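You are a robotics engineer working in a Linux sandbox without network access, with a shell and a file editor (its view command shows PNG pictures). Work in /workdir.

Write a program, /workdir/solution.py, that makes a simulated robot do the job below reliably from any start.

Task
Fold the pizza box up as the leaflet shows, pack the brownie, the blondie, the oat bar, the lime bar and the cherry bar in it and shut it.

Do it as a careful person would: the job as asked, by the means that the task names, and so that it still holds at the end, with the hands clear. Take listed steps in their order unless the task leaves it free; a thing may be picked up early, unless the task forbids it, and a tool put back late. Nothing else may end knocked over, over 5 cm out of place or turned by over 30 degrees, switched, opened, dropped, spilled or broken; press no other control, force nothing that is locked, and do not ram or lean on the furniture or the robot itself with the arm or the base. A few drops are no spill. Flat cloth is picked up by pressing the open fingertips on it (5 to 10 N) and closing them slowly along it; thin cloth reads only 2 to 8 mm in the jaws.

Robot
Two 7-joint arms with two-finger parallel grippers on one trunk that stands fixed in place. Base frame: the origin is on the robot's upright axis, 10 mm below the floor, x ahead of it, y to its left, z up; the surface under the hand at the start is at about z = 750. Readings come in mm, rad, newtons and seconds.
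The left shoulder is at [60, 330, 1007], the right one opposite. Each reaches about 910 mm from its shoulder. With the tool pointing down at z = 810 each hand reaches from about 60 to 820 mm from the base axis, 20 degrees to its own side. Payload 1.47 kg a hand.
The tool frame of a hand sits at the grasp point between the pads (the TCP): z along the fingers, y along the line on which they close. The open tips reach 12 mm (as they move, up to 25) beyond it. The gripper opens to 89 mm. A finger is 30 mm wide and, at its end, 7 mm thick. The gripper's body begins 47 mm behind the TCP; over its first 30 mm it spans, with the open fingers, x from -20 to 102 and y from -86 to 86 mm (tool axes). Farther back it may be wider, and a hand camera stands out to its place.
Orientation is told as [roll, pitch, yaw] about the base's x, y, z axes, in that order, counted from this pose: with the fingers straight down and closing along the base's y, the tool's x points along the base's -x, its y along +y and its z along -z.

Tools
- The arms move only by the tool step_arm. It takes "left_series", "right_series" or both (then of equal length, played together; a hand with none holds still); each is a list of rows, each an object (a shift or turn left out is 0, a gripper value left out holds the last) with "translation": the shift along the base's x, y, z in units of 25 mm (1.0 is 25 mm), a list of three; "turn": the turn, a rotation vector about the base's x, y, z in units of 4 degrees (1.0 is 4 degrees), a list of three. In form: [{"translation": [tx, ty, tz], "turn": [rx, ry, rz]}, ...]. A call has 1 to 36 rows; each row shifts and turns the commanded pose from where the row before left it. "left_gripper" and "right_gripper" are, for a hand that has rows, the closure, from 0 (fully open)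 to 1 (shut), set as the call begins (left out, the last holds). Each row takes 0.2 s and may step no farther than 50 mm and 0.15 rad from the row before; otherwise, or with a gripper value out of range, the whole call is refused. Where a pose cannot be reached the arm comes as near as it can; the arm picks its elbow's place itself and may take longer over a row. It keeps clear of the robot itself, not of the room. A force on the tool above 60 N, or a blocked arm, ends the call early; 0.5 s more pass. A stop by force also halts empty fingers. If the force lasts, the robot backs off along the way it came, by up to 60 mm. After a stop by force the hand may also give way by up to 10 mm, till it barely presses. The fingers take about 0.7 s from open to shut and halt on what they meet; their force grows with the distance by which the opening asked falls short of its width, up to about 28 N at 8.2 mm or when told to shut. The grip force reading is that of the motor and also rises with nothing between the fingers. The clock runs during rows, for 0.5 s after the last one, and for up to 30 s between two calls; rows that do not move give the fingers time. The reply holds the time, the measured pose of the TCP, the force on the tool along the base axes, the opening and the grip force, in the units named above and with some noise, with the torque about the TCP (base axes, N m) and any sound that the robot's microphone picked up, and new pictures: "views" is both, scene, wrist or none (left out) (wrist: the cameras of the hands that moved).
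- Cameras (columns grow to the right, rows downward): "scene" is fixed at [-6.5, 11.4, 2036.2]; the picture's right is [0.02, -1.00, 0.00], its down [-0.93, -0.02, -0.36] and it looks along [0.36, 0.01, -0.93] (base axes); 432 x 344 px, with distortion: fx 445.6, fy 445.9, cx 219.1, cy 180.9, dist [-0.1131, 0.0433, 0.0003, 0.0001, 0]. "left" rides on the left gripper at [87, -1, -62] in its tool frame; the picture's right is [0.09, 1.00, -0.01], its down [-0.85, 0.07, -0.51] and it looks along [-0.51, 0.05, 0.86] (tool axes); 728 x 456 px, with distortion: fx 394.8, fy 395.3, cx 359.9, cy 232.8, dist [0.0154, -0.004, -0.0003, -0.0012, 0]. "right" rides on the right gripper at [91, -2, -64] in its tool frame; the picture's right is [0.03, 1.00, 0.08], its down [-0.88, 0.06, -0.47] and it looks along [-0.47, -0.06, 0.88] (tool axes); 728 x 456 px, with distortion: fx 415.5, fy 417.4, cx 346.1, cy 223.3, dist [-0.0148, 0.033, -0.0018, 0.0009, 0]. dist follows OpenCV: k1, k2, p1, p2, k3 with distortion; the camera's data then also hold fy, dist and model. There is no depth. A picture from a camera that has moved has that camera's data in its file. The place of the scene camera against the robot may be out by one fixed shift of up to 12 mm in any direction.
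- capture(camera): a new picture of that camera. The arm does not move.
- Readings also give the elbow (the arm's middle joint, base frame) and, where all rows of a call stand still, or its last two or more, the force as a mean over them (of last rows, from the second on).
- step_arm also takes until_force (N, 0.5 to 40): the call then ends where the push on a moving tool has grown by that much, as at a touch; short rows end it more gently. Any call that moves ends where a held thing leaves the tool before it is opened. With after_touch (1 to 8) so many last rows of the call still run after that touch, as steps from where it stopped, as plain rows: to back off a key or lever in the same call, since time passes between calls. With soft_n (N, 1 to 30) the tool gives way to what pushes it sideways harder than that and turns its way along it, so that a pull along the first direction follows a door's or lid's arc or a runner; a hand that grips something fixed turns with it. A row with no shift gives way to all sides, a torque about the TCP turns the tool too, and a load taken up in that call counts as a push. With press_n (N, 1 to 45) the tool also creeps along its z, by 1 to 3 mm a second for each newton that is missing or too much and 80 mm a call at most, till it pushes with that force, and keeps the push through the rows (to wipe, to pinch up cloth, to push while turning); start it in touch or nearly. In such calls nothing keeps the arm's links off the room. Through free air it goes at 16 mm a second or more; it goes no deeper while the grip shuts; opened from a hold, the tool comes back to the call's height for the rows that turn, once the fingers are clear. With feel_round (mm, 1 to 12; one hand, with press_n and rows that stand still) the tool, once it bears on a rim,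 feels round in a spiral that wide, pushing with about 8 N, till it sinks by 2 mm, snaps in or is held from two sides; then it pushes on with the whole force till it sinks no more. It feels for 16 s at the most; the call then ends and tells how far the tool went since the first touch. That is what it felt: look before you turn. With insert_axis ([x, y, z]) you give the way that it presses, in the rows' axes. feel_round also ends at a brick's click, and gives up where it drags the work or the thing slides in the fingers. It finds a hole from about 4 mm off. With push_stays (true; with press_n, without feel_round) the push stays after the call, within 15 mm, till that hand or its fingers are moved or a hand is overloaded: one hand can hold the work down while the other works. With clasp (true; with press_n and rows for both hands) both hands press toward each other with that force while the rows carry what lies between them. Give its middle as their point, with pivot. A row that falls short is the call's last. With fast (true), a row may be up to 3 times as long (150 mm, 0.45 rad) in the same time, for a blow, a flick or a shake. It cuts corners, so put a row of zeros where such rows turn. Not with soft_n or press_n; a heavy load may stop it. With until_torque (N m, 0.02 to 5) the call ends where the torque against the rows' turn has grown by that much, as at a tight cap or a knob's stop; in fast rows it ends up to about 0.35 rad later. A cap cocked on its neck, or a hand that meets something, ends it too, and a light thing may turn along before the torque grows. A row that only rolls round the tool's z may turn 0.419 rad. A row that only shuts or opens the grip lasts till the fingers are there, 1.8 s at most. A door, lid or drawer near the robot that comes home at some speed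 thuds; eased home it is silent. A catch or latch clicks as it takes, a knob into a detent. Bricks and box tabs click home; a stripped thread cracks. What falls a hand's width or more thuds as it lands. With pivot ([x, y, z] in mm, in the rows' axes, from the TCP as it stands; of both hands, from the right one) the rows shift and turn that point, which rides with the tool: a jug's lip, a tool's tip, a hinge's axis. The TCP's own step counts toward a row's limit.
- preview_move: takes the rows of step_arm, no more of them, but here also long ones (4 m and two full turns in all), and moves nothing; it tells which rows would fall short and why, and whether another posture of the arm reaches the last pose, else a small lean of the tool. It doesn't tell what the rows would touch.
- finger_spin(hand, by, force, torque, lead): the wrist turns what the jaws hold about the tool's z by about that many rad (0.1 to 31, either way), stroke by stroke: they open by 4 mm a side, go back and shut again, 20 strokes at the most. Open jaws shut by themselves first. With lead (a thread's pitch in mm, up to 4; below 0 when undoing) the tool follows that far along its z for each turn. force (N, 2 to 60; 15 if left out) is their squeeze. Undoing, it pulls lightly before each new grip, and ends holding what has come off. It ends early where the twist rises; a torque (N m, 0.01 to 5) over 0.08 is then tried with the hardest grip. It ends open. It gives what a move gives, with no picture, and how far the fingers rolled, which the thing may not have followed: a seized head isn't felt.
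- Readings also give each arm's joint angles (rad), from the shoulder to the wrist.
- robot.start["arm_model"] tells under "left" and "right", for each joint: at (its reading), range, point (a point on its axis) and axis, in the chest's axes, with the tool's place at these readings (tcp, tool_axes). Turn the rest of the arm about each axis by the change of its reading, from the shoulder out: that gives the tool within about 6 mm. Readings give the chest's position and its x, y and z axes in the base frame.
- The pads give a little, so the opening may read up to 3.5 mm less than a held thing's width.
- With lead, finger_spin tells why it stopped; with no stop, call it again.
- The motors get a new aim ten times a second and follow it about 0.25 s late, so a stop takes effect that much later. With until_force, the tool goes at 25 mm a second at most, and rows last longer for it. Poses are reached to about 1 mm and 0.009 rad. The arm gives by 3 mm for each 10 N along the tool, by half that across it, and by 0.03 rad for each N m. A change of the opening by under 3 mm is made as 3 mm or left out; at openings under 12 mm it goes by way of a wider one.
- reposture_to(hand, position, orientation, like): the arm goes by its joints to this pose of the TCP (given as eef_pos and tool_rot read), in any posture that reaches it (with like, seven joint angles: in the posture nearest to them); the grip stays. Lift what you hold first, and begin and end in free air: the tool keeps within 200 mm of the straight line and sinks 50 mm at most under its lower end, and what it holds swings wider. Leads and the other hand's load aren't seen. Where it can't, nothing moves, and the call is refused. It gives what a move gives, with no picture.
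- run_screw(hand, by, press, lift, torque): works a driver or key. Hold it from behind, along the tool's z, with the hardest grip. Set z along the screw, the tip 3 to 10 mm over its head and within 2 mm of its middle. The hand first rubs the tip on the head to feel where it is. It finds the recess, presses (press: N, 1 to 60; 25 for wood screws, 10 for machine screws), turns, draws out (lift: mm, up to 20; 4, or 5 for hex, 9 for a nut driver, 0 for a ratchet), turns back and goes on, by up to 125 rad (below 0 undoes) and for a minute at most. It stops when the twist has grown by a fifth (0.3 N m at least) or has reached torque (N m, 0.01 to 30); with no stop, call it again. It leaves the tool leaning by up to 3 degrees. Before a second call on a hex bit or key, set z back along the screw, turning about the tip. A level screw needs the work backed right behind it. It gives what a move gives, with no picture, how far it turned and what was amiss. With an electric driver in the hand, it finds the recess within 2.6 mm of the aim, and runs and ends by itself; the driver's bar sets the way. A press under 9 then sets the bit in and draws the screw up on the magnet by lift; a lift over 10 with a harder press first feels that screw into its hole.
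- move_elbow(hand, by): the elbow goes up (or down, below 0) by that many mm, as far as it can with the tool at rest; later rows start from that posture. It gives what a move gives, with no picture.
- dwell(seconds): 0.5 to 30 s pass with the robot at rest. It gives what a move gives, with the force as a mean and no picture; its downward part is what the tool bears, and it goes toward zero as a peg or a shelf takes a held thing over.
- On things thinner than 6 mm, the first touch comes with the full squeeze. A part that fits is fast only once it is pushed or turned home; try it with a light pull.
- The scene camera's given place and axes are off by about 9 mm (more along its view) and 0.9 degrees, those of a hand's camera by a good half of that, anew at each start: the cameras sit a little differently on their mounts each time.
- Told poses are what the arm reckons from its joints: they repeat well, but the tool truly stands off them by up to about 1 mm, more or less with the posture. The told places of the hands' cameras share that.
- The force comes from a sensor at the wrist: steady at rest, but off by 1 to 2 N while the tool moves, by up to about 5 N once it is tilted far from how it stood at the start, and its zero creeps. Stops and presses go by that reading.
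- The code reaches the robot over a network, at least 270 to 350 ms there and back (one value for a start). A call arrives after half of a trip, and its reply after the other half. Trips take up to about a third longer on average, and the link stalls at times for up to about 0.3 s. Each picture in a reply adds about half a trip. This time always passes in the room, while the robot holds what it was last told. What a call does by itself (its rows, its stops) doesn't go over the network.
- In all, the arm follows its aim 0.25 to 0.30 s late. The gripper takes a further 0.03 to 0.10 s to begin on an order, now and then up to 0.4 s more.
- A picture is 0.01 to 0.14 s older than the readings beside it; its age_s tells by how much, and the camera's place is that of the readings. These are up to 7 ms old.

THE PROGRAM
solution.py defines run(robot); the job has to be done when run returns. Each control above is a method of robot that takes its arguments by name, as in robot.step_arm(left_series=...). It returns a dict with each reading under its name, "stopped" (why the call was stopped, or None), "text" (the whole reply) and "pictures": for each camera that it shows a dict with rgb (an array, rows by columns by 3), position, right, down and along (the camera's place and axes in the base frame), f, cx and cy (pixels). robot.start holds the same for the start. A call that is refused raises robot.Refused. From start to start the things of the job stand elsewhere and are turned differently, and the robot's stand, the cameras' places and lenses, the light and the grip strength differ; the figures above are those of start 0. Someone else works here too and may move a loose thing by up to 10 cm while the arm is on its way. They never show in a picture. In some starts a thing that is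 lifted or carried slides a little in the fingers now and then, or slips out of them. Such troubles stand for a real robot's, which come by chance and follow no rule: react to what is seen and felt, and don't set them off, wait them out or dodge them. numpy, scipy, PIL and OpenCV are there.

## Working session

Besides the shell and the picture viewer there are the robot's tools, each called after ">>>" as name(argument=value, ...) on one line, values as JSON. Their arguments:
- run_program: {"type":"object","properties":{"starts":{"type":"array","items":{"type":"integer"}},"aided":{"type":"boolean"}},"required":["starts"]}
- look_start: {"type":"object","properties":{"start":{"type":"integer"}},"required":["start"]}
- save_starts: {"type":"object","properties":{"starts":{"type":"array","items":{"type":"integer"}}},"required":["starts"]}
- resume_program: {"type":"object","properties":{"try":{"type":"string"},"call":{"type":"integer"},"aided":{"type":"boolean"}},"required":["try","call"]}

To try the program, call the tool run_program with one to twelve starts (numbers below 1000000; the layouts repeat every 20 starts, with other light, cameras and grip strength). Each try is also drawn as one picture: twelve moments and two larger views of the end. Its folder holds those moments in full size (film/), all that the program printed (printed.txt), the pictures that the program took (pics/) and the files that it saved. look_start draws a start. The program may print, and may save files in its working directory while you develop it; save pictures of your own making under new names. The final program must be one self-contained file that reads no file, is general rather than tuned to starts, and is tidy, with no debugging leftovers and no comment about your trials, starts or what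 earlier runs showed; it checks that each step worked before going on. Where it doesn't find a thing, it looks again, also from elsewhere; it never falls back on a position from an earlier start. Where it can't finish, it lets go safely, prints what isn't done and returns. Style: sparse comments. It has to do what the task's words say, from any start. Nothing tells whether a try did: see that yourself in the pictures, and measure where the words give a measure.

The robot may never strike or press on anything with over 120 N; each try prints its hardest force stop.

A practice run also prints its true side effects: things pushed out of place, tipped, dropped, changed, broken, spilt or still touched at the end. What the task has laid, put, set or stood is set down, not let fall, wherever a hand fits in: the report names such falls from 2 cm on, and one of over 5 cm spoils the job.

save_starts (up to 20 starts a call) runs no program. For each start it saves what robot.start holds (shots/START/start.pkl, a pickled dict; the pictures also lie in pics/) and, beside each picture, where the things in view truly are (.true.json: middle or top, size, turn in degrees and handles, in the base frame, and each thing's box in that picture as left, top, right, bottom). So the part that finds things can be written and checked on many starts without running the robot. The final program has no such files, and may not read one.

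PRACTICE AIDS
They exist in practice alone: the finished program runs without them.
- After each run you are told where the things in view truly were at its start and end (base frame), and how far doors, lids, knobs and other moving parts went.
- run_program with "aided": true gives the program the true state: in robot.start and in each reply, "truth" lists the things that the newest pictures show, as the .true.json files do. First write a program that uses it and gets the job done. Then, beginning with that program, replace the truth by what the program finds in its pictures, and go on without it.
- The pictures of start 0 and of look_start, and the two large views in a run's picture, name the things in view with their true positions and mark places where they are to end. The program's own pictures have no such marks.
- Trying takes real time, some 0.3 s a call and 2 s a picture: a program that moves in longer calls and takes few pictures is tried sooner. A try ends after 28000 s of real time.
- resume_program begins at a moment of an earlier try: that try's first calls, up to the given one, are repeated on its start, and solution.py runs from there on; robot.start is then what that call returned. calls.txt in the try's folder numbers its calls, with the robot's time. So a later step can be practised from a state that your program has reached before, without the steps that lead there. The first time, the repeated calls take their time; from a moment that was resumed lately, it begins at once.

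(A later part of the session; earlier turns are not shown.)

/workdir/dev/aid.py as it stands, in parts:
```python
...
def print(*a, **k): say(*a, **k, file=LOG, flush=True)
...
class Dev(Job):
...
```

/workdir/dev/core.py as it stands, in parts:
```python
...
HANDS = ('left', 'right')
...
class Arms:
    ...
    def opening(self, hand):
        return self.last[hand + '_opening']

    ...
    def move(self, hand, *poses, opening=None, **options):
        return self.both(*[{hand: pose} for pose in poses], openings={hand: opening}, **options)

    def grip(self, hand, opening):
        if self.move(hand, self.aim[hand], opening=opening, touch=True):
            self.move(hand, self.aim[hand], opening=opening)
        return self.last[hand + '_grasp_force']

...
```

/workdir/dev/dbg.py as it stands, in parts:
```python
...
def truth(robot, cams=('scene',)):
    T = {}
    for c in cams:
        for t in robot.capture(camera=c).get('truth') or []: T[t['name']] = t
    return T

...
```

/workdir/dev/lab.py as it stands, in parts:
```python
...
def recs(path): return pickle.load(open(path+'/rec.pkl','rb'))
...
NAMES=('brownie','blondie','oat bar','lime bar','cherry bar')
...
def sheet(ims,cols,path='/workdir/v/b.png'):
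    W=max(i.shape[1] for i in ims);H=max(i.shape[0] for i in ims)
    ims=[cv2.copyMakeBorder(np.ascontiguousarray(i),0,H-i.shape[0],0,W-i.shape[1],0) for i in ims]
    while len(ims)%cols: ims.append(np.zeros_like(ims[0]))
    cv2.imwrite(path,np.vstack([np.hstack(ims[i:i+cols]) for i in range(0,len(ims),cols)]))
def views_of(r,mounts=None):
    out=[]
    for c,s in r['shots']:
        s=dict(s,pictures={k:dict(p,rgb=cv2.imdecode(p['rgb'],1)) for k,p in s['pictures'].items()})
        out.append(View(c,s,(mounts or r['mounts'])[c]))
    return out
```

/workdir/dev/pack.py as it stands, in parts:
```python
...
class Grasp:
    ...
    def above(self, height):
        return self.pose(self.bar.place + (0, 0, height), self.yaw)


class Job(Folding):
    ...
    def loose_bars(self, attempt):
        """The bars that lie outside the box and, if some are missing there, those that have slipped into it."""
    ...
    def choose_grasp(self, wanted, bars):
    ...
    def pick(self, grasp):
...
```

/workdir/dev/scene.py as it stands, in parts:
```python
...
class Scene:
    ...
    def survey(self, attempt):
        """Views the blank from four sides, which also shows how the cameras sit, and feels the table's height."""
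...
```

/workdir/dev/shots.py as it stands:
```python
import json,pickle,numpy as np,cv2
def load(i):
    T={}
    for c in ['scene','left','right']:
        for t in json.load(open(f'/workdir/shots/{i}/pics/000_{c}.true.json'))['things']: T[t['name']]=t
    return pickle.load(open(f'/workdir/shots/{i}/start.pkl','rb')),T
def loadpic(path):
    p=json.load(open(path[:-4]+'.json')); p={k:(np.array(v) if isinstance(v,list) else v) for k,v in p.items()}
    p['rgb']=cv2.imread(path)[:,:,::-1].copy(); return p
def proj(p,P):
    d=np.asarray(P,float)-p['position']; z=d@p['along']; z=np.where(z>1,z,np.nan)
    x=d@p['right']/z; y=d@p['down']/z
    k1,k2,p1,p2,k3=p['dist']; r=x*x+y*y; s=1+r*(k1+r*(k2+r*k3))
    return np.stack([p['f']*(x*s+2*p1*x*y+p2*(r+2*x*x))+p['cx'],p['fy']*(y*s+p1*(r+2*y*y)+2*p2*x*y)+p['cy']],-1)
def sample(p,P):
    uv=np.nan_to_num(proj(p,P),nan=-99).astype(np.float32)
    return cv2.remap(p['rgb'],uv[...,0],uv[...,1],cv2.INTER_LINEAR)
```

```bash
cd /workdir && cat > dev/t_grip.py <<'E'
exec(open('/workdir/dev/lab.py').read())
for p in sorted(glob.glob('/workdir/runs/10[02-9]_start*')):
    if not os.path.exists(p+'/rec.pkl'): continue
    out=[]
    for i,r in enumerate(recs(p)):
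        if r['stage']!='pack_bar': continue
        s=r['shots'][0][1]
        for h in HANDS:
            if 25<s[h+'_opening']<50 and s[h+'_grasp_force']>.5:
                T=[t for n,t in r['T'].items() if n in NAMES]
                t=min(T,key=lambda t:np.linalg.norm(np.array(t['centre'])-s[h+'_eef_pos']))
                o=HANDS[h=='left']
                out.append('%s %s w%.1f/%.1f o%.1f f%.1f'%(t['name'][:5],h[0],*t['size'][:2],s[h+'_opening'],s[h+'_grasp_force']))
                fo=s[o+'_grasp_force']
    if out: print(p[14:],'%.0f'%fo,' | '.join(out))
E
python3 dev/t_grip.py
```

```text
100_start0 0 cherr r w44.0/44.0 o43.2 f3.1 | lime  r w44.0/44.0 o43.5 f3.2 | brown r w45.0/45.0 o40.0 f1.4 | blond r w41.0/41.0 o40.6 f2.5 | oat b l w41.0/41.0 o40.6 f3.5
100_start19 0 blond r w42.0/42.0 o41.2 f3.4 | lime  l w42.0/42.0 o41.2 f3.9
100_start5 0 cherr r w47.0/47.0 o44.5 f3.4 | lime  r w47.0/47.0 o45.2 f3.4 | brown l w43.0/43.0 o37.7 f2.5 | blond l w46.0/46.0 o45.6 f3.0 | oat b r w41.0/41.0 o40.5 f3.5
100_start9 0 brown r w43.0/43.0 o37.2 f3.4 | cherr l w44.0/44.0 o42.8 f4.3 | lime  l w44.0/44.0 o43.3 f4.5 | oat b l w43.0/43.0 o42.4 f5.2 | blond r w44.0/44.0 o40.7 f4.1
102_start11 17 lime  r w43.0/43.0 o42.9 f4.2 | cherr r w43.0/43.0 o42.2 f3.5 | oat b l w47.0/47.0 o45.5 f3.3 | blond l w41.0/41.0 o40.7 f3.9 | brown l w45.0/45.0 o35.5 f2.2
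102_start12 23 brown l w45.0/45.0 o41.2 f2.4 | lime  l w44.0/44.0 o43.5 f3.6 | oat b l w45.0/45.0 o44.1 f2.5 | cherr r w44.0/44.0 o43.5 f2.1 | blond r w42.0/42.0 o40.9 f2.6
102_start17 21 lime  l w43.0/43.0 o42.4 f3.4 | blond l w46.0/46.0 o45.1 f2.4 | oat b l w46.0/46.0 o45.1 f4.0 | cherr r w43.0/43.0 o42.4 f2.4 | brown r w42.0/42.0 o40.3 f1.0 | brown r w42.0/42.0 o37.6 f3.0
102_start19 18 blond r w42.0/42.0 o41.2 f3.1 | lime  l w42.0/42.0 o41.6 f3.1 | oat b r w42.0/42.0 o39.6 f3.1 | cherr l w42.0/42.0 o40.4 f2.9 | brown l w44.0/44.0 o39.6 f5.7 | brown l w44.0/44.0 o36.4 f2.0
102_start21 20 cherr l w46.0/46.0 o44.4 f2.3 | blond l w45.0/45.0 o43.2 f3.2 | brown r w45.0/45.0 o39.6 f2.9 | oat b r w47.0/47.0 o46.0 f3.6 | lime  l w46.0/46.0 o44.8 f3.2
102_start7 22 cherr r w46.0/46.0 o45.2 f3.0
```

```bash
cd /workdir && for s in 17 19; do grep -B4 -A4 'FAILED' runs/102_start$s/log.txt | cut -c1-260 | sed 's/  */ /g'; done
cat <<'E' | dev/mka.sh
def run(robot):
    j = Dev(robot); a = j.arms
    j.survey(0)
    j.folds.update({n: 0 for n in j.folds})
    outside, _ = j.loose_bars(0)
    for name in ('brownie', 'blondie'):
        t = j.T[name]
        bar = min(outside, key=lambda b: np.linalg.norm(b.place[:2] - t['centre'][:2]))
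        g = j.choose_grasp([bar], outside)
        if not g: print('no grasp', name); continue
        j.squeeze = lambda grasp: None
        j.pick(g); h = g.hand; w = t['size'][0]
        print(name, 'true', t['size'], 'seen', g.bar.size)
        for d in (0, -1, -2, -3, -4, -5)[:6 if name == 'brownie' else 4]:
            out = []
            for k in range(4):
                f = a.grip(h, w + d); out.append('%.1f/%.2f' % (a.opening(h) - w, f))
            a.last = robot.dwell(seconds=5); out.append('%.1f/%.2f' % (a.opening(h) - w, a.last[h + '_grasp_force']))
            s = ''
            if f > 0.5:
                try:
                    a.move(h, g.above(8), step=4); a.last = robot.dwell(seconds=3); s = 'z %.1f f %.2f' % (truth(robot, [h])[name]['centre'][2] - t['centre'][2], a.last[h + '_grasp_force'])
                    a.move(h, g.above(0), step=4)
                except Failure as e: s += str(e)[:90]; a.move(h, g.above(0), step=4, touch=True)
            print(d, *out, s)
            a.grip(h, w + d + 4); print('    open', '%.1f/%.2f' % (a.opening(h) - w, a.last[h + '_grasp_force']), truth(robot, [h])[name]['size'])
        a.grip(h, w + 10); a.move(h, g.above(150))
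        outside, _ = j.loose_bars(0)
E
```

```text
 packed [ 30.4 -32.4 3. ] q 0.68 ('cherry bar', array([-0.2, -0.5]), 0, array([-2.3, 1.5]))
pack_bar 
 L42 t=1051 ok 0.53 moved 7.8 err [-1. 10.2] -0.2 
 hover [294. -47.7 12. ] q 0.83 ('brownie', array([-0.9, -0.2]), 1, array([-1.1, -5.8]))
 grip 0.5 20.9FAILED Failure('stopped in row 1 (right hand): the held thing left the tool; the commanded pose is now the measured one') [('pack_bar', 1487), ('pick', 1446), ('squeeze', 1420), ('<genexpr>', 1420), ('grip', 143), ('move', 139)] []
 failed [295.8 -47. 20.1] F[ 0 1 -1] 
pack_bar 1
 L45 t=1102 ok 0.87 moved 9.5 err [-1.3 1.6] 0.1 b:7 l:8
 L46 t=1111 ok 0.73 moved 0.5 err [-1.3 1.9] -0.1 
 packed [ 31.2 -32.2 3. ] q 0.75 ('cherry bar', array([-0.5, -0.3]), 0, array([-0.4, -2.3]))
pack_bar 
 L42 t=1009 ok 0.54 moved 10.2 err [ 0.1 17.5] -0.7 
 hover [292.3 -53.7 12. ] q 0.86 ('brownie', array([ 0.4, -0.2]), 1, array([-2.3, -3.7]))
 grip 0.5 18.3 grip -1.3 18.3 grip -3.1 18.0FAILED Failure('stopped in row 1 (left hand): the held thing left the tool; the commanded pose is now the measured one') [('pack_bar', 1487), ('pick', 1446), ('squeeze', 1420), ('<genexpr>', 1420), ('grip', 143
 failed [293.6 -54.1 22.5] F[0 1 0] 
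pack_bar 1
 L45 t=1070 ok 0.78 moved 19.6 err [-0.7 -0.5] -0.1 b:3 l:14
 L46 t=1084 ok 0.75 moved 1.1 err [-0.4 0.4] -0.2 
```

>>> run_program(starts=[11,12,21], aided=true)

```text
start 11: the program crashed; ended at 134 s after 64 calls; force stops 0; side effects: brownie is still touched; picture: runs/103_start11/film.png
truly, at the start (base frame, mm): pizza box middle [351.0, -15.0, 740.0], turned -5.0 degrees; brownie middle [575.0, 11.0, 763.0], turned -156.0 degrees; pizza box inside top [351.0, -13.0, 742.0], turned -5.0 degrees; blondie middle [595.0, 83.0, 763.0], turned -14.0 degrees; oat bar middle [615.0, 151.0, 762.0], turned 73.0 degrees; lime bar middle [541.0, -174.0, 762.0], turned -5.0 degrees; cherry bar middle [573.0, -89.0, 762.0], turned -163.0 degrees; pizza box right front ear middle [451.0, -141.0, 740.0], turned to -0.0 degrees (shut 90.0, open 0.0); pizza box inner wall middle [337.0, -184.0, 740.0], turned to 0.0 degrees (shut 90.0, open 0.0); pizza box wall top middle [339.0, -157.0, 740.0], turned to -0.0 degrees (shut 90.0, open 0.0); pizza box front wall middle [341.0, -130.0, 740.0], turned to -0.0 degrees (shut 90.0, open 0.0); pizza box right side middle [461.0, -24.0, 740.0], turned to 0.0 degrees (shut 90.0, open 0.0); pizza box right lid wing middle [471.0, 206.0, 740.0], turned to 0.0 degrees (shut 90.0, open 0.0); pizza box lid middle [370.0, 211.0, 740.0], turned to 0.0 degrees (shut 90.0, open 0.0); pizza box right back ear middle [471.0, 91.0, 740.0], turned to 0.0 degrees (shut 90.0, open 0.0); pizza box back wall middle [361.0, 101.0, 740.0], turned to -0.0 degrees (shut 90.0, open 0.0)
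truly, at the end (base frame, mm): pizza box middle [351.0, -15.0, 740.0], turned -5.0 degrees; brownie middle [576.0, 10.0, 763.0], turned -156.0 degrees; pizza box inside top [351.0, -13.0, 742.0], turned -5.0 degrees; blondie middle [595.0, 83.0, 763.0], turned -14.0 degrees; oat bar middle [615.0, 151.0, 762.0], turned 73.0 degrees; lime bar middle [541.0, -174.0, 762.0], turned -5.0 degrees; cherry bar middle [573.0, -89.0, 762.0], turned -163.0 degrees; marble slab middle [581.0, -2.0, 745.0], turned -99.0 degrees; pizza box right side middle [461.0, -24.0, 740.0], turned to -0.0 degrees (shut 90.0, open 0.0); pizza box right back ear middle [471.0, 91.0, 740.0], turned to 0.0 degrees (shut 90.0, open 0.0); box leaflet middle [773.0, 12.0, 871.0], turned -92.0 degrees; pizza box right front ear middle [451.0, -141.0, 740.0], turned to 0.0 degrees (shut 90.0, open 0.0); pizza box right lid wing middle [471.0, 206.0, 740.0], turned to 0.0 degrees (shut 90.0, open 0.0); pizza box back wall middle [361.0, 101.0, 740.0], turned to -0.0 degrees (shut 90.0, open 0.0); pizza box front wall middle [341.0, -130.0, 740.0], turned to 0.0 degrees (shut 90.0, open 0.0); pizza box lid middle [370.0, 211.0, 740.0], turned to 0.0 degrees (shut 90.0, open 0.0)
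truly, parts that move: pizza box right front ear turns from 90 (shut) to 0 (open) degrees: -0 at the start, -0 to -0 on the way, 0 at the end; pizza box inner wall turns from 90 (shut) to 0 (open) degrees: 0 at the start, 0 to 0 on the way, 0 at the end; pizza box wall top turns from 90 (shut) to 0 (open) degrees: -0 at the start, -0 to -0 on the way, 0 at the end; pizza box front wall turns from 90 (shut) to 0 (open) degrees: -0 at the start, -0 to -0 on the way, 0 at the end; pizza box right side turns from 90 (shut) to 0 (open) degrees: 0 at the start, 0 to 0 on the way, -0 at the end; pizza box right lid wing turns from 90 (shut) to 0 (open) degrees: 0 at the start, 0 to 0 on the way, 0 at the end; pizza box lid turns from 90 (shut) to 0 (open) degrees: 0 at the start, 0 to 0 on the way, 0 at the end; pizza box right back ear turns from 90 (shut) to 0 (open) degrees: 0 at the start, 0 to 0 on the way, 0 at the end
Traceback (most recent call last):
  File "solution.py", line 1713, in run
    f = a.grip(h, w + d); out.append('%.1f/%.2f' % (a.opening(h) - w, f))
  File "solution.py", line 143, in grip
    self.move(hand, self.aim[hand], opening=opening)
    ~~~~~~~~~^^^^^^^^^^^^^^^^^^^^^^^^^^^^^^^^^^^^^^^
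  File "solution.py", line 139, in move
    return self.both(*[{hand: pose} for pose in poses], openings={hand: opening}, **options)
           ~~~~~~~~~^^^^^^^^^^^^^^^^^^^^^^^^^^^^^^^^^^^^^^^^^^^^^^^^^^^^^^^^^^^^^^^^^^^^^^^^
  File "solution.py", line 173, in both
    return self.play(paths, openings, **options)
           ~~~~~~~~~^^^^^^^^^^^^^^^^^^^^^^^^^^^^
  File "solution.py", line 135, in play
    raise Failure(self.last['stopped'] or 'a pose is out of reach')
<run_path>.Failure: stopped in row 1 (left hand): the held thing left the tool; the commanded pose is now the measured one

start 12: the program ran to its end; ended at 313 s after 161 calls; force stops 0; side effects: none; picture: runs/103_start12/film.png
truly, at the start (base frame, mm): pizza box middle [392.0, -59.0, 735.0], turned 177.0 degrees; brownie middle [580.0, 125.0, 757.0], turned 120.0 degrees; pizza box inside top [391.0, -60.0, 737.0], turned 177.0 degrees; blondie middle [631.0, -26.0, 757.0], turned -138.0 degrees; oat bar middle [608.0, 39.0, 756.0], turned -92.0 degrees; lime bar middle [553.0, 210.0, 757.0], turned 129.0 degrees; cherry bar middle [652.0, -105.0, 757.0], turned -38.0 degrees; pizza box inner wall middle [401.0, 111.0, 735.0], turned to 0.0 degrees (shut 90.0, open 0.0); pizza box wall top middle [399.0, 84.0, 735.0], turned to -0.0 degrees (shut 90.0, open 0.0); pizza box front wall middle [398.0, 57.0, 735.0], turned to -0.0 degrees (shut 90.0, open 0.0); pizza box back wall middle [385.0, -174.0, 735.0], turned to -0.0 degrees (shut 90.0, open 0.0); pizza box left back ear middle [495.0, -180.0, 735.0], turned to 0.0 degrees (shut 90.0, open 0.0); pizza box left front ear middle [508.0, 53.0, 735.0], turned to -0.0 degrees (shut 90.0, open 0.0); pizza box left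 side middle [502.0, -65.0, 735.0], turned to 0.0 degrees (shut 90.0, open 0.0); pizza box right front ear middle [288.0, 65.0, 735.0], turned to -0.0 degrees (shut 90.0, open 0.0); pizza box lid middle [379.0, -285.0, 735.0], turned to 0.0 degrees (shut 90.0, open 0.0)
truly, at the end (base frame, mm): pizza box middle [392.0, -59.0, 735.0], turned 177.0 degrees; brownie middle [581.0, 123.0, 757.0], turned 120.0 degrees; pizza box inside top [391.0, -60.0, 737.0], turned 177.0 degrees; blondie middle [632.0, -26.0, 757.0], turned -138.0 degrees; oat bar middle [608.0, 39.0, 756.0], turned -92.0 degrees; lime bar middle [554.0, 210.0, 757.0], turned 129.0 degrees; cherry bar middle [652.0, -105.0, 757.0], turned -38.0 degrees; pizza box back wall middle [385.0, -174.0, 735.0], turned to -0.0 degrees (shut 90.0, open 0.0); pizza box left back ear middle [495.0, -180.0, 735.0], turned to 0.0 degrees (shut 90.0, open 0.0); pizza box lid middle [379.0, -285.0, 735.0], turned to 0.0 degrees (shut 90.0, open 0.0); pizza box left lid wing middle [479.0, -293.0, 735.0], turned to 0.0 degrees (shut 90.0, open 0.0); pizza box inner wall middle [401.0, 111.0, 735.0], turned to 0.0 degrees (shut 90.0, open 0.0); pizza box wall top middle [399.0, 84.0, 735.0], turned to 0.0 degrees (shut 90.0, open 0.0); pizza box front wall middle [398.0, 57.0, 735.0], turned to 0.0 degrees (shut 90.0, open 0.0); pizza box right back ear middle [275.0, -168.0, 735.0], turned to 0.0 degrees (shut 90.0, open 0.0); pizza box left side middle [502.0, -65.0, 735.0], turned to -0.0 degrees (shut 90.0, open 0.0)
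truly, parts that move: pizza box inner wall turns from 90 (shut) to 0 (open) degrees: 0 at the start, 0 to 0 on the way, 0 at the end; pizza box wall top turns from 90 (shut) to 0 (open) degrees: -0 at the start, -0 to -0 on the way, 0 at the end; pizza box front wall turns from 90 (shut) to 0 (open) degrees: -0 at the start, -0 to -0 on the way, 0 at the end; pizza box back wall turns from 90 (shut) to 0 (open) degrees: -0 at the start, -0 to -0 on the way, -0 at the end; pizza box left back ear turns from 90 (shut) to 0 (open) degrees: 0 at the start, 0 to 0 on the way, 0 at the end; pizza box left front ear turns from 90 (shut) to 0 (open) degrees: -0 at the start, -0 to -0 on the way, 0 at the end; pizza box left side turns from 90 (shut) to 0 (open) degrees: 0 at the start, 0 to 0 on the way, -0 at the end; pizza box right front ear turns from 90 (shut) to 0 (open) degrees: -0 at the start, -0 to -0 on the way, 0 at the end

start 21: the program ran to its end; ended at 309 s after 160 calls; force stops 0; side effects: none; picture: runs/103_start21/film.png
truly, at the start (base frame, mm): pizza box middle [460.0, -171.0, 744.0], turned 29.0 degrees; brownie middle [628.0, -67.0, 766.0], turned 58.0 degrees; pizza box inside top [459.0, -169.0, 745.0], turned 29.0 degrees; blondie middle [602.0, 72.0, 765.0], turned 26.0 degrees; oat bar middle [655.0, -141.0, 765.0], turned 152.0 degrees; lime bar middle [612.0, 2.0, 766.0], turned 169.0 degrees; cherry bar middle [575.0, 146.0, 766.0], turned 109.0 degrees; pizza box right lid wing middle [438.0, 79.0, 744.0], turned to 0.0 degrees (shut 90.0, open 0.0); pizza box lid flap middle [300.0, 121.0, 744.0], turned to 0.0 degrees (shut 90.0, open 0.0); pizza box lid middle [351.0, 28.0, 744.0], turned to 0.0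 degrees (shut 90.0, open 0.0); pizza box left side middle [362.0, -224.0, 744.0], turned to 0.0 degrees (shut 90.0, open 0.0); pizza box back wall middle [404.0, -69.0, 744.0], turned to -0.0 degrees (shut 90.0, open 0.0); pizza box right back ear middle [501.0, -17.0, 744.0], turned to 0.0 degrees (shut 90.0, open 0.0); pizza box front wall middle [515.0, -272.0, 744.0], turned to -0.0 degrees (shut 90.0, open 0.0); pizza box left back ear middle [307.0, -123.0, 744.0], turned to 0.0 degrees (shut 90.0, open 0.0); pizza box left front ear middle [419.0, -327.0, 744.0], turned to -0.0 degrees (shut 90.0, open 0.0)
truly, at the end (base frame, mm): pizza box middle [461.0, -171.0, 744.0], turned 29.0 degrees; brownie middle [628.0, -67.0, 766.0], turned 58.0 degrees; pizza box inside top [460.0, -169.0, 746.0], turned 29.0 degrees; blondie middle [603.0, 73.0, 765.0], turned 26.0 degrees; oat bar middle [655.0, -140.0, 765.0], turned 152.0 degrees; lime bar middle [612.0, 2.0, 766.0], turned 169.0 degrees; cherry bar middle [575.0, 146.0, 766.0], turned 109.0 degrees; pizza box left side middle [364.0, -224.0, 744.0], turned to 0.0 degrees (shut 90.0, open 0.0); pizza box front wall middle [517.0, -272.0, 744.0], turned to 0.0 degrees (shut 90.0, open 0.0); pizza box left front ear middle [421.0, -327.0, 744.0], turned to 0.0 degrees (shut 90.0, open 0.0); pizza box right lid wing middle [439.0, 79.0, 744.0], turned to 0.0 degrees (shut 90.0, open 0.0); pizza box wall top middle [530.0, -296.0, 744.0], turned to -0.0 degrees (shut 90.0, open 0.0); pizza box back wall middle [406.0, -69.0, 744.0], turned to -0.0 degrees (shut 90.0, open 0.0); pizza box left back ear middle [309.0, -123.0, 744.0], turned to 0.0 degrees (shut 90.0, open 0.0); pizza box lid flap middle [302.0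, 120.0, 744.0], turned to 0.0 degrees (shut 90.0, open 0.0); pizza box right side middle [558.0, -118.0, 744.0], turned to 0.0 degrees (shut 90.0, open 0.0)
truly, parts that move: pizza box right lid wing turns from 90 (shut) to 0 (open) degrees: 0 at the start, 0 to 0 on the way, 0 at the end; pizza box lid flap turns from 90 (shut) to 0 (open) degrees: 0 at the start, 0 to 0 on the way, 0 at the end; pizza box lid turns from 90 (shut) to 0 (open) degrees: 0 at the start, 0 to 0 on the way, 0 at the end; pizza box left side turns from 90 (shut) to 0 (open) degrees: 0 at the start, 0 to 0 on the way, 0 at the end; pizza box back wall turns from 90 (shut) to 0 (open) degrees: -0 at the start, -0 to -0 on the way, -0 at the end; pizza box right back ear turns from 90 (shut) to 0 (open) degrees: 0 at the start, 0 to 0 on the way, 0 at the end; pizza box front wall turns from 90 (shut) to 0 (open) degrees: -0 at the start, -0 to -0 on the way, 0 at the end; pizza box left back ear turns from 90 (shut) to 0 (open) degrees: 0 at the start, 0 to 0 on the way, 0 at the end
```

```bash
cd /workdir && for s in 11 12 21; do echo == $s; grep -v '^  L' runs/103_start$s/log.txt | cut -c1-200 | sed 's/  */ /g' | sed 's/\[[0-9. ,]*\]$//' | paste -sd' ' | sed 's/ \(-\?[0-9] -\?[0-9]\)/\n\1/g; s/hover/\nhover/g'; done
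```

```text
== 11
 
hover [221.2 44.7 12. ] q 0.63 ('brownie', array([0.1, 1. ]), 1, array([-2.8, -3.3])) brownie true [45.0, 45.0, 23.0] seen 
0 -0.2/0.10 -0.2/0.10 -0.2/0.00 -0.2/0.10 -0.2/0.10   open 3.8/0.00 
-1 -0.6/0.90 -0.6/0.50 -0.6/1.10 -0.6/0.50 -0.6/0.80   open 3.5/0.00 
-2 -1.0/1.20 -1.0/1.20 -1.0/0.70 -1.0/0.50 -1.0/0.90   open 1.6/0.10 
-3 -2.1/0.40 -2.5/0.80 -2.5/1.30 -2.5/0.50 -2.5/0.50   open 1.2/0.10 
== 12
 
hover [ 175.8 -194.3 12. ] q 0.79 ('brownie', array([-0.6, 0.8]), 0, array([-2.9, -1.3])) brownie true [45.0, 45.0, 22.0] seen 
0 0.2/0.50 0.2/0.30 0.2/0.90 0.2/1.10 0.2/1.00 z 7.0 f 0.80  open 4.2/0.10 
-1 -0.9/1.00 -0.5/0.90 -0.9/0.90 -0.5/1.50 -0.9/0.90 z 7.0 f 0.50  open 3.1/0.10 
-2 -1.5/1.00 -1.5/1.30 -1.5/1.10 -1.5/0.70 -1.5/1.00 z 7.0 f 0.70  open 2.7/0.10 
-3 -3.4/0.10 -1.9/0.50 -2.6/1.20 -2.6/1.10 -2.6/1.30 z 8.0 f 1.20  open 1.4/0.00 
-4 -3.0/1.70 -3.0/2.50 -3.0/1.80 -3.0/1.80 -3.0/1.50 z 8.0 f 1.70  open 0.2/0.10 
-5 -3.8/2.70 -3.8/2.40 -3.8/2.90 -3.8/2.50 -3.8/2.00 z 7.0 f 2.30  open -0.5/0.60   
hover [237. -45.6 12. ] q 0.88 ('blondie', array([1.1, 0. ]), 0, array([-1.2, -1.3])) blondie true [42.0, 42.0, 22.0] seen 
0 -0.4/0.00 -0.4/0.10 -0.4/0.10 -0.4/0.00 -0.4/0.10   open 3.6/0.10 
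-1 -0.8/2.00 -0.8/1.50 -0.8/1.50 -0.8/1.50 -0.8/1.10 z 8.0 f 1.20  open 3.2/0.10 
-2 -0.8/1.60 -0.8/1.80 -0.8/2.20 -0.8/2.20 -0.8/2.10 z 7.0 f 1.60  open 2.1/0.00 
-3 -1.1/4.20 -1.1/4.00 -1.1/3.70 -1.1/4.10 -1.1/4.00 z 7.0 f 3.90  open 1.1/0.10 
== 21
 
hover [193.8 9.4 12. ] q 0.84 ('brownie', array([-0.9, -2.8]), 0, array([-2. , -2.9])) brownie true [45.0, 45.0, 22.0] seen 
0 -0.2/0.80 0.2/0.30 0.2/0.90 0.2/0.90 0.2/0.70 z 8.0 f 0.90  open 4.2/0.10 
-1 -0.2/0.90 -0.6/1.80 -0.6/1.30 -0.6/1.20 -0.6/1.00 z 8.0 f 1.50  open 3.4/0.20 
-2 -1.4/0.50 -1.4/0.70 -1.4/1.00 -1.4/0.60 -1.4/1.00 z 9.0 f 0.80  open 2.2/0.10 
-3 -5.4/18.50 -2.6/1.20 -2.6/1.50 -2.6/1.20 -2.6/1.60 z 8.0 f 0.90  open 1.4/0.10 
-4 -3.0/2.40 -3.4/1.40 -3.4/1.70 -3.4/0.90 -3.4/1.70 z 8.0 f 1.80  open -0.2/1.00 
-5 -4.2/2.20 -4.2/2.90 -4.2/2.60 -4.2/3.00 -4.2/2.60 z 8.0 f 2.10  open -0.6/0.90   
hover [239.8 148.2 12. ] q 0.74 ('blondie', array([-0.7, 1.9]), 0, array([-1.1, -0.8])) blondie true [45.0, 45.0, 20.0] seen 
0 -0.2/0.10 -0.2/0.10 -0.2/0.10 -0.2/0.00 -0.2/0.00   open 3.8/0.00 
-1 -0.6/0.90 -0.6/1.00 -0.6/1.20 -0.6/1.00 -0.6/1.00 z 8.0 f 1.40  open 3.0/0.10 
-2 -1.0/1.40 -1.0/1.80 -1.0/2.20 -1.0/2.00 -1.0/1.80 z 8.0 f 1.90  open 1.8/0.00 
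-3 -1.8/3.70 -1.8/3.70 -1.8/3.20 -1.8/3.60 -1.8/3.80 z 8.0 f 3.70  open 1.0/0.00 
```

```bash
cd /workdir && cat <<'E' | dev/mka.sh
def run(robot):
    j = Dev(robot); a = j.arms
    j.survey(0)
    outside, _ = j.loose_bars(0)
    t = j.T['brownie']
    bar = min(outside, key=lambda b: np.linalg.norm(b.place[:2] - t['centre'][:2]))
    g = j.choose_grasp([bar], outside)
    j.squeeze = lambda grasp: None
    j.pick(g); h = g.hand; w = t['size'][0]
    seq = [x for d in (-2, -3, -4, -5) * 4 for x in (d, d + 4)] if j.box.mirror > 0 else (0, -3.2, -6.4, -9.6)
    for d in seq:
        out = []
        for k in range(3):
            s = a.move(h, a.aim[h], opening=w + d, touch=True); out.append('%.1f/%.1f%s' % (a.opening(h) - w, a.last[h + '_grasp_force'], '!' * s))
        print(d, *out)
    a.grip(h, w + 10); a.move(h, g.above(150))
    print(truth(robot, [h])['brownie'])
E
```

```text
(no output)
```

>>> run_program(starts=[11,12], aided=true)

```text
start 11: the program ran to its end; ended at 198 s after 132 calls; force stops 0; side effects: none; picture: runs/104_start11/film.png
truly, at the start (base frame, mm): pizza box middle [351.0, -15.0, 740.0], turned -5.0 degrees; brownie middle [575.0, 11.0, 763.0], turned -156.0 degrees; pizza box inside top [351.0, -13.0, 742.0], turned -5.0 degrees; blondie middle [595.0, 83.0, 763.0], turned -14.0 degrees; oat bar middle [615.0, 151.0, 762.0], turned 73.0 degrees; lime bar middle [541.0, -174.0, 762.0], turned -5.0 degrees; cherry bar middle [573.0, -89.0, 762.0], turned -163.0 degrees; pizza box right front ear middle [451.0, -141.0, 740.0], turned to -0.0 degrees (shut 90.0, open 0.0); pizza box inner wall middle [337.0, -184.0, 740.0], turned to 0.0 degrees (shut 90.0, open 0.0); pizza box wall top middle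 [339.0, -157.0, 740.0], turned to -0.0 degrees (shut 90.0, open 0.0); pizza box front wall middle [341.0, -130.0, 740.0], turned to -0.0 degrees (shut 90.0, open 0.0); pizza box right side middle [461.0, -24.0, 740.0], turned to 0.0 degrees (shut 90.0, open 0.0); pizza box right lid wing middle [471.0, 206.0, 740.0], turned to 0.0 degrees (shut 90.0, open 0.0); pizza box lid middle [370.0, 211.0, 740.0], turned to 0.0 degrees (shut 90.0, open 0.0); pizza box right back ear middle [471.0, 91.0, 740.0], turned to 0.0 degrees (shut 90.0, open 0.0); pizza box back wall middle [361.0, 101.0, 740.0], turned to -0.0 degrees (shut 90.0, open 0.0)
truly, at the end (base frame, mm): pizza box middle [351.0, -15.0, 740.0], turned -5.0 degrees; brownie middle [575.0, 9.0, 763.0], turned -156.0 degrees; pizza box inside top [351.0, -13.0, 742.0], turned -5.0 degrees; blondie middle [595.0, 83.0, 763.0], turned -14.0 degrees; oat bar middle [615.0, 151.0, 762.0], turned 73.0 degrees; lime bar middle [541.0, -174.0, 762.0], turned -5.0 degrees; cherry bar middle [573.0, -89.0, 762.0], turned -163.0 degrees; marble slab middle [581.0, -2.0, 745.0], turned -99.0 degrees; box leaflet middle [773.0, 12.0, 871.0], turned -92.0 degrees; pizza box right side middle [461.0, -24.0, 740.0], turned to 0.0 degrees (shut 90.0, open 0.0); pizza box right back ear middle [471.0, 91.0, 740.0], turned to 0.0 degrees (shut 90.0, open 0.0); pizza box right front ear middle [451.0, -141.0, 740.0], turned to 0.0 degrees (shut 90.0, open 0.0); pizza box right lid wing middle [471.0, 206.0, 740.0], turned to 0.0 degrees (shut 90.0, open 0.0); pizza box back wall middle [361.0, 101.0, 740.0], turned to -0.0 degrees (shut 90.0, open 0.0); pizza box front wall middle [341.0, -130.0, 740.0], turned to 0.0 degrees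 (shut 90.0, open 0.0); pizza box lid middle [370.0, 211.0, 740.0], turned to 0.0 degrees (shut 90.0, open 0.0)
truly, parts that move: pizza box right front ear turns from 90 (shut) to 0 (open) degrees: -0 at the start, -0 to -0 on the way, 0 at the end; pizza box inner wall turns from 90 (shut) to 0 (open) degrees: 0 at the start, 0 to 0 on the way, 0 at the end; pizza box wall top turns from 90 (shut) to 0 (open) degrees: -0 at the start, -0 to -0 on the way, 0 at the end; pizza box front wall turns from 90 (shut) to 0 (open) degrees: -0 at the start, -0 to -0 on the way, 0 at the end; pizza box right side turns from 90 (shut) to 0 (open) degrees: 0 at the start, 0 to 0 on the way, 0 at the end; pizza box right lid wing turns from 90 (shut) to 0 (open) degrees: 0 at the start, 0 to 0 on the way, 0 at the end; pizza box lid turns from 90 (shut) to 0 (open) degrees: 0 at the start, 0 to 0 on the way, 0 at the end; pizza box right back ear turns from 90 (shut) to 0 (open) degrees: 0 at the start, 0 to 0 on the way, 0 at the end

start 12: the program ran to its end; ended at 95 s after 49 calls; force stops 0; side effects: none; picture: runs/104_start12/film.png
truly, at the start (base frame, mm): pizza box middle [392.0, -59.0, 735.0], turned 177.0 degrees; brownie middle [580.0, 125.0, 757.0], turned 120.0 degrees; pizza box inside top [391.0, -60.0, 737.0], turned 177.0 degrees; blondie middle [631.0, -26.0, 757.0], turned -138.0 degrees; oat bar middle [608.0, 39.0, 756.0], turned -92.0 degrees; lime bar middle [553.0, 210.0, 757.0], turned 129.0 degrees; cherry bar middle [652.0, -105.0, 757.0], turned -38.0 degrees; pizza box inner wall middle [401.0, 111.0, 735.0], turned to 0.0 degrees (shut 90.0, open 0.0); pizza box wall top middle [399.0, 84.0, 735.0], turned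 to -0.0 degrees (shut 90.0, open 0.0); pizza box front wall middle [398.0, 57.0, 735.0], turned to -0.0 degrees (shut 90.0, open 0.0); pizza box back wall middle [385.0, -174.0, 735.0], turned to -0.0 degrees (shut 90.0, open 0.0); pizza box left back ear middle [495.0, -180.0, 735.0], turned to 0.0 degrees (shut 90.0, open 0.0); pizza box left front ear middle [508.0, 53.0, 735.0], turned to -0.0 degrees (shut 90.0, open 0.0); pizza box left side middle [502.0, -65.0, 735.0], turned to 0.0 degrees (shut 90.0, open 0.0); pizza box right front ear middle [288.0, 65.0, 735.0], turned to -0.0 degrees (shut 90.0, open 0.0); pizza box lid middle [379.0, -285.0, 735.0], turned to 0.0 degrees (shut 90.0, open 0.0)
truly, at the end (base frame, mm): pizza box middle [392.0, -59.0, 735.0], turned 177.0 degrees; brownie middle [580.0, 125.0, 757.0], turned 120.0 degrees; pizza box inside top [391.0, -60.0, 737.0], turned 177.0 degrees; blondie middle [631.0, -26.0, 757.0], turned -138.0 degrees; oat bar middle [608.0, 39.0, 756.0], turned -92.0 degrees; lime bar middle [553.0, 210.0, 757.0], turned 129.0 degrees; cherry bar middle [652.0, -105.0, 757.0], turned -38.0 degrees; marble slab middle [613.0, 40.0, 740.0], turned -74.0 degrees; pizza box left front ear middle [508.0, 52.0, 735.0], turned to 0.0 degrees (shut 90.0, open 0.0); pizza box inner wall middle [401.0, 111.0, 735.0], turned to 0.0 degrees (shut 90.0, open 0.0); pizza box wall top middle [399.0, 84.0, 735.0], turned to 0.0 degrees (shut 90.0, open 0.0); pizza box front wall middle [398.0, 57.0, 735.0], turned to 0.0 degrees (shut 90.0, open 0.0); box leaflet middle [818.0, 24.0, 866.0], turned -83.0 degrees; pizza box left side middle [502.0, -65.0, 735.0], turned to -0.0 degrees (shut 90.0, open 0.0); pizza box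 right front ear middle [288.0, 65.0, 735.0], turned to 0.0 degrees (shut 90.0, open 0.0); pizza box left back ear middle [496.0, -180.0, 735.0], turned to 0.0 degrees (shut 90.0, open 0.0)
truly, parts that move: pizza box inner wall turns from 90 (shut) to 0 (open) degrees: 0 at the start, 0 to 0 on the way, 0 at the end; pizza box wall top turns from 90 (shut) to 0 (open) degrees: -0 at the start, -0 to -0 on the way, 0 at the end; pizza box front wall turns from 90 (shut) to 0 (open) degrees: -0 at the start, -0 to -0 on the way, 0 at the end; pizza box back wall turns from 90 (shut) to 0 (open) degrees: -0 at the start, -0 to -0 on the way, -0 at the end; pizza box left back ear turns from 90 (shut) to 0 (open) degrees: 0 at the start, 0 to 0 on the way, 0 at the end; pizza box left front ear turns from 90 (shut) to 0 (open) degrees: -0 at the start, -0 to -0 on the way, 0 at the end; pizza box left side turns from 90 (shut) to 0 (open) degrees: 0 at the start, 0 to 0 on the way, -0 at the end; pizza box right front ear turns from 90 (shut) to 0 (open) degrees: -0 at the start, -0 to -0 on the way, 0 at the end
```

```bash
cd /workdir && for s in 11 12; do echo == $s; grep -v '^  L' runs/104_start$s/log.txt | cut -c1-500 | sed 's/  */ /g' | paste -sd'|'; done; cat runs/102_start11/printed.txt
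```

```text
== 11
 hover [221. 44.6 12. ] q 0.62 ('brownie', array([-0.1, 0.8]), 0, array([-2.9, -3. ]))|-2 -1.7/0.5 -1.3/1.3 -1.3/0.8|2 2.7/0.0 2.7/0.1 2.7/0.0|-3 -2.5/1.2! -2.5/0.7 -2.5/1.0|1 0.9/0.2 0.9/0.1 0.9/0.1|-4 -2.5/1.1! -2.5/3.8! -4.3/1.1|0 0.5/0.0 0.5/0.1 0.5/0.1|-5 -4.7/2.4 -4.7/2.2 -4.7/1.7|-1 -0.6/0.1 -0.2/0.8 -0.2/0.1|-2 -1.0/2.3! -1.7/1.0 -1.7/1.0|2 2.4/0.1 2.4/0.1 2.4/0.0|-3 -2.8/1.8 -3.6/1.0 -3.6/1.1|1 0.5/0.1 0.5/0.0 0.5/0.1|-4 -3.9/1.5 -3.9/1.8 -3.9/1.1|0 0.1/0.0 0.1/0.1 0.1/0.2|-5 -3.9/3.2! -4.3/0.6 -4.3/1.2|-1 -1.3/0.7 -1.0/0.7 -1.0/0.9|-2 -1.0/1.0 -1.0/0.5 -1.0/0.6|2 1.6/0.1 1.6/0.1 1.6/0.1|-3 -2.1/0.8 -2.5/1.3 -2.1/1.0|1 1.2/0.0 1.2/0.1 1.2/0.0|-4 -4.3/1.8 -4.3/1.5 -4.3/1.5|0 -0.6/0.0 -0.6/0.0 -0.6/0.0|-5 -4.7/1.7 -4.7/2.3 -4.7/2.2|-1 -0.6/0.2 -0.6/0.1 -0.6/0.1|-2 -0.6/0.2 -0.6/0.1 -0.6/0.1|2 2.7/0.1 2.7/0.1 2.7/0.1|-3 -3.6/1.1 -3.6/0.6 -3.6/1.2|1 1.2/0.0 1.2/0.0 1.2/0.0|-4 -4.3/2.2 -4.3/1.4 -4.3/1.5|0 0.5/0.0 0.5/0.1 0.5/0.0|-5 -4.7/1.4 -4.7/1.8 -4.7/2.0|-1 -0.6/0.1 -0.6/0.3 -0.6/0.4|{'name': 'brownie', 'centre': [575.0, 9.0, 763.0], 'size': [45.0, 45.0, 23.0], 'yaw': -156.0, 'tilt': 0, 'foot_top_z': [751.0, 774.0]}
== 12
 hover [ 176.4 -194.2 12. ] q 0.85 ('brownie', array([-0.3, 0.8]), 0, array([-2.9, -1.5]))|0 0.2/0.7 0.2/0.4 0.2/0.8|-3.2 -2.2/1.3 -2.2/1.4 -2.2/1.2|-6.4 -4.9/3.4 -4.9/3.6 -4.9/3.4|-9.6 -7.4/6.5 -7.4/6.5 -7.4/6.5|{'name': 'brownie', 'centre': [580.0, 125.0, 757.0], 'size': [45.0, 45.0, 22.0], 'yaw': 120.0, 'tilt': 0, 'foot_top_z': [746.0, 768.0]}
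DONE
```

```bash
cd /workdir && python3 - <<'E'
exec(open('/workdir/dev/lab.py').read())
R=recs('/workdir/runs/102_start11')
ims=[]
for i in (43,44,45):
    r=R[i]; print(r['T'].get('brownie'))
    v=[v for v in views_of(r) if v.camera=='left'][0]
    ims.append(cv2.resize(np.uint8(v.picture['rgb'])[:,:,::-1],None,fx=.7,fy=.7))
sheet(ims,3)
E
```

```text
{'name': 'brownie', 'centre': [575.0, 11.0, 763.0], 'size': [45.0, 45.0, 23.0], 'yaw': -156.0, 'tilt': 0, 'foot_top_z': [751.0, 774.0]}
{'name': 'brownie', 'centre': [384.0, -16.0, 821.0], 'size': [45.0, 45.0, 23.0], 'yaw': 175.0, 'tilt': 0, 'foot_top_z': [810.0, 833.0]}
{'name': 'brownie', 'centre': [385.0, -16.0, 753.0], 'size': [45.0, 45.0, 23.0], 'yaw': 175.0, 'tilt': 0, 'foot_top_z': [742.0, 765.0]}
```

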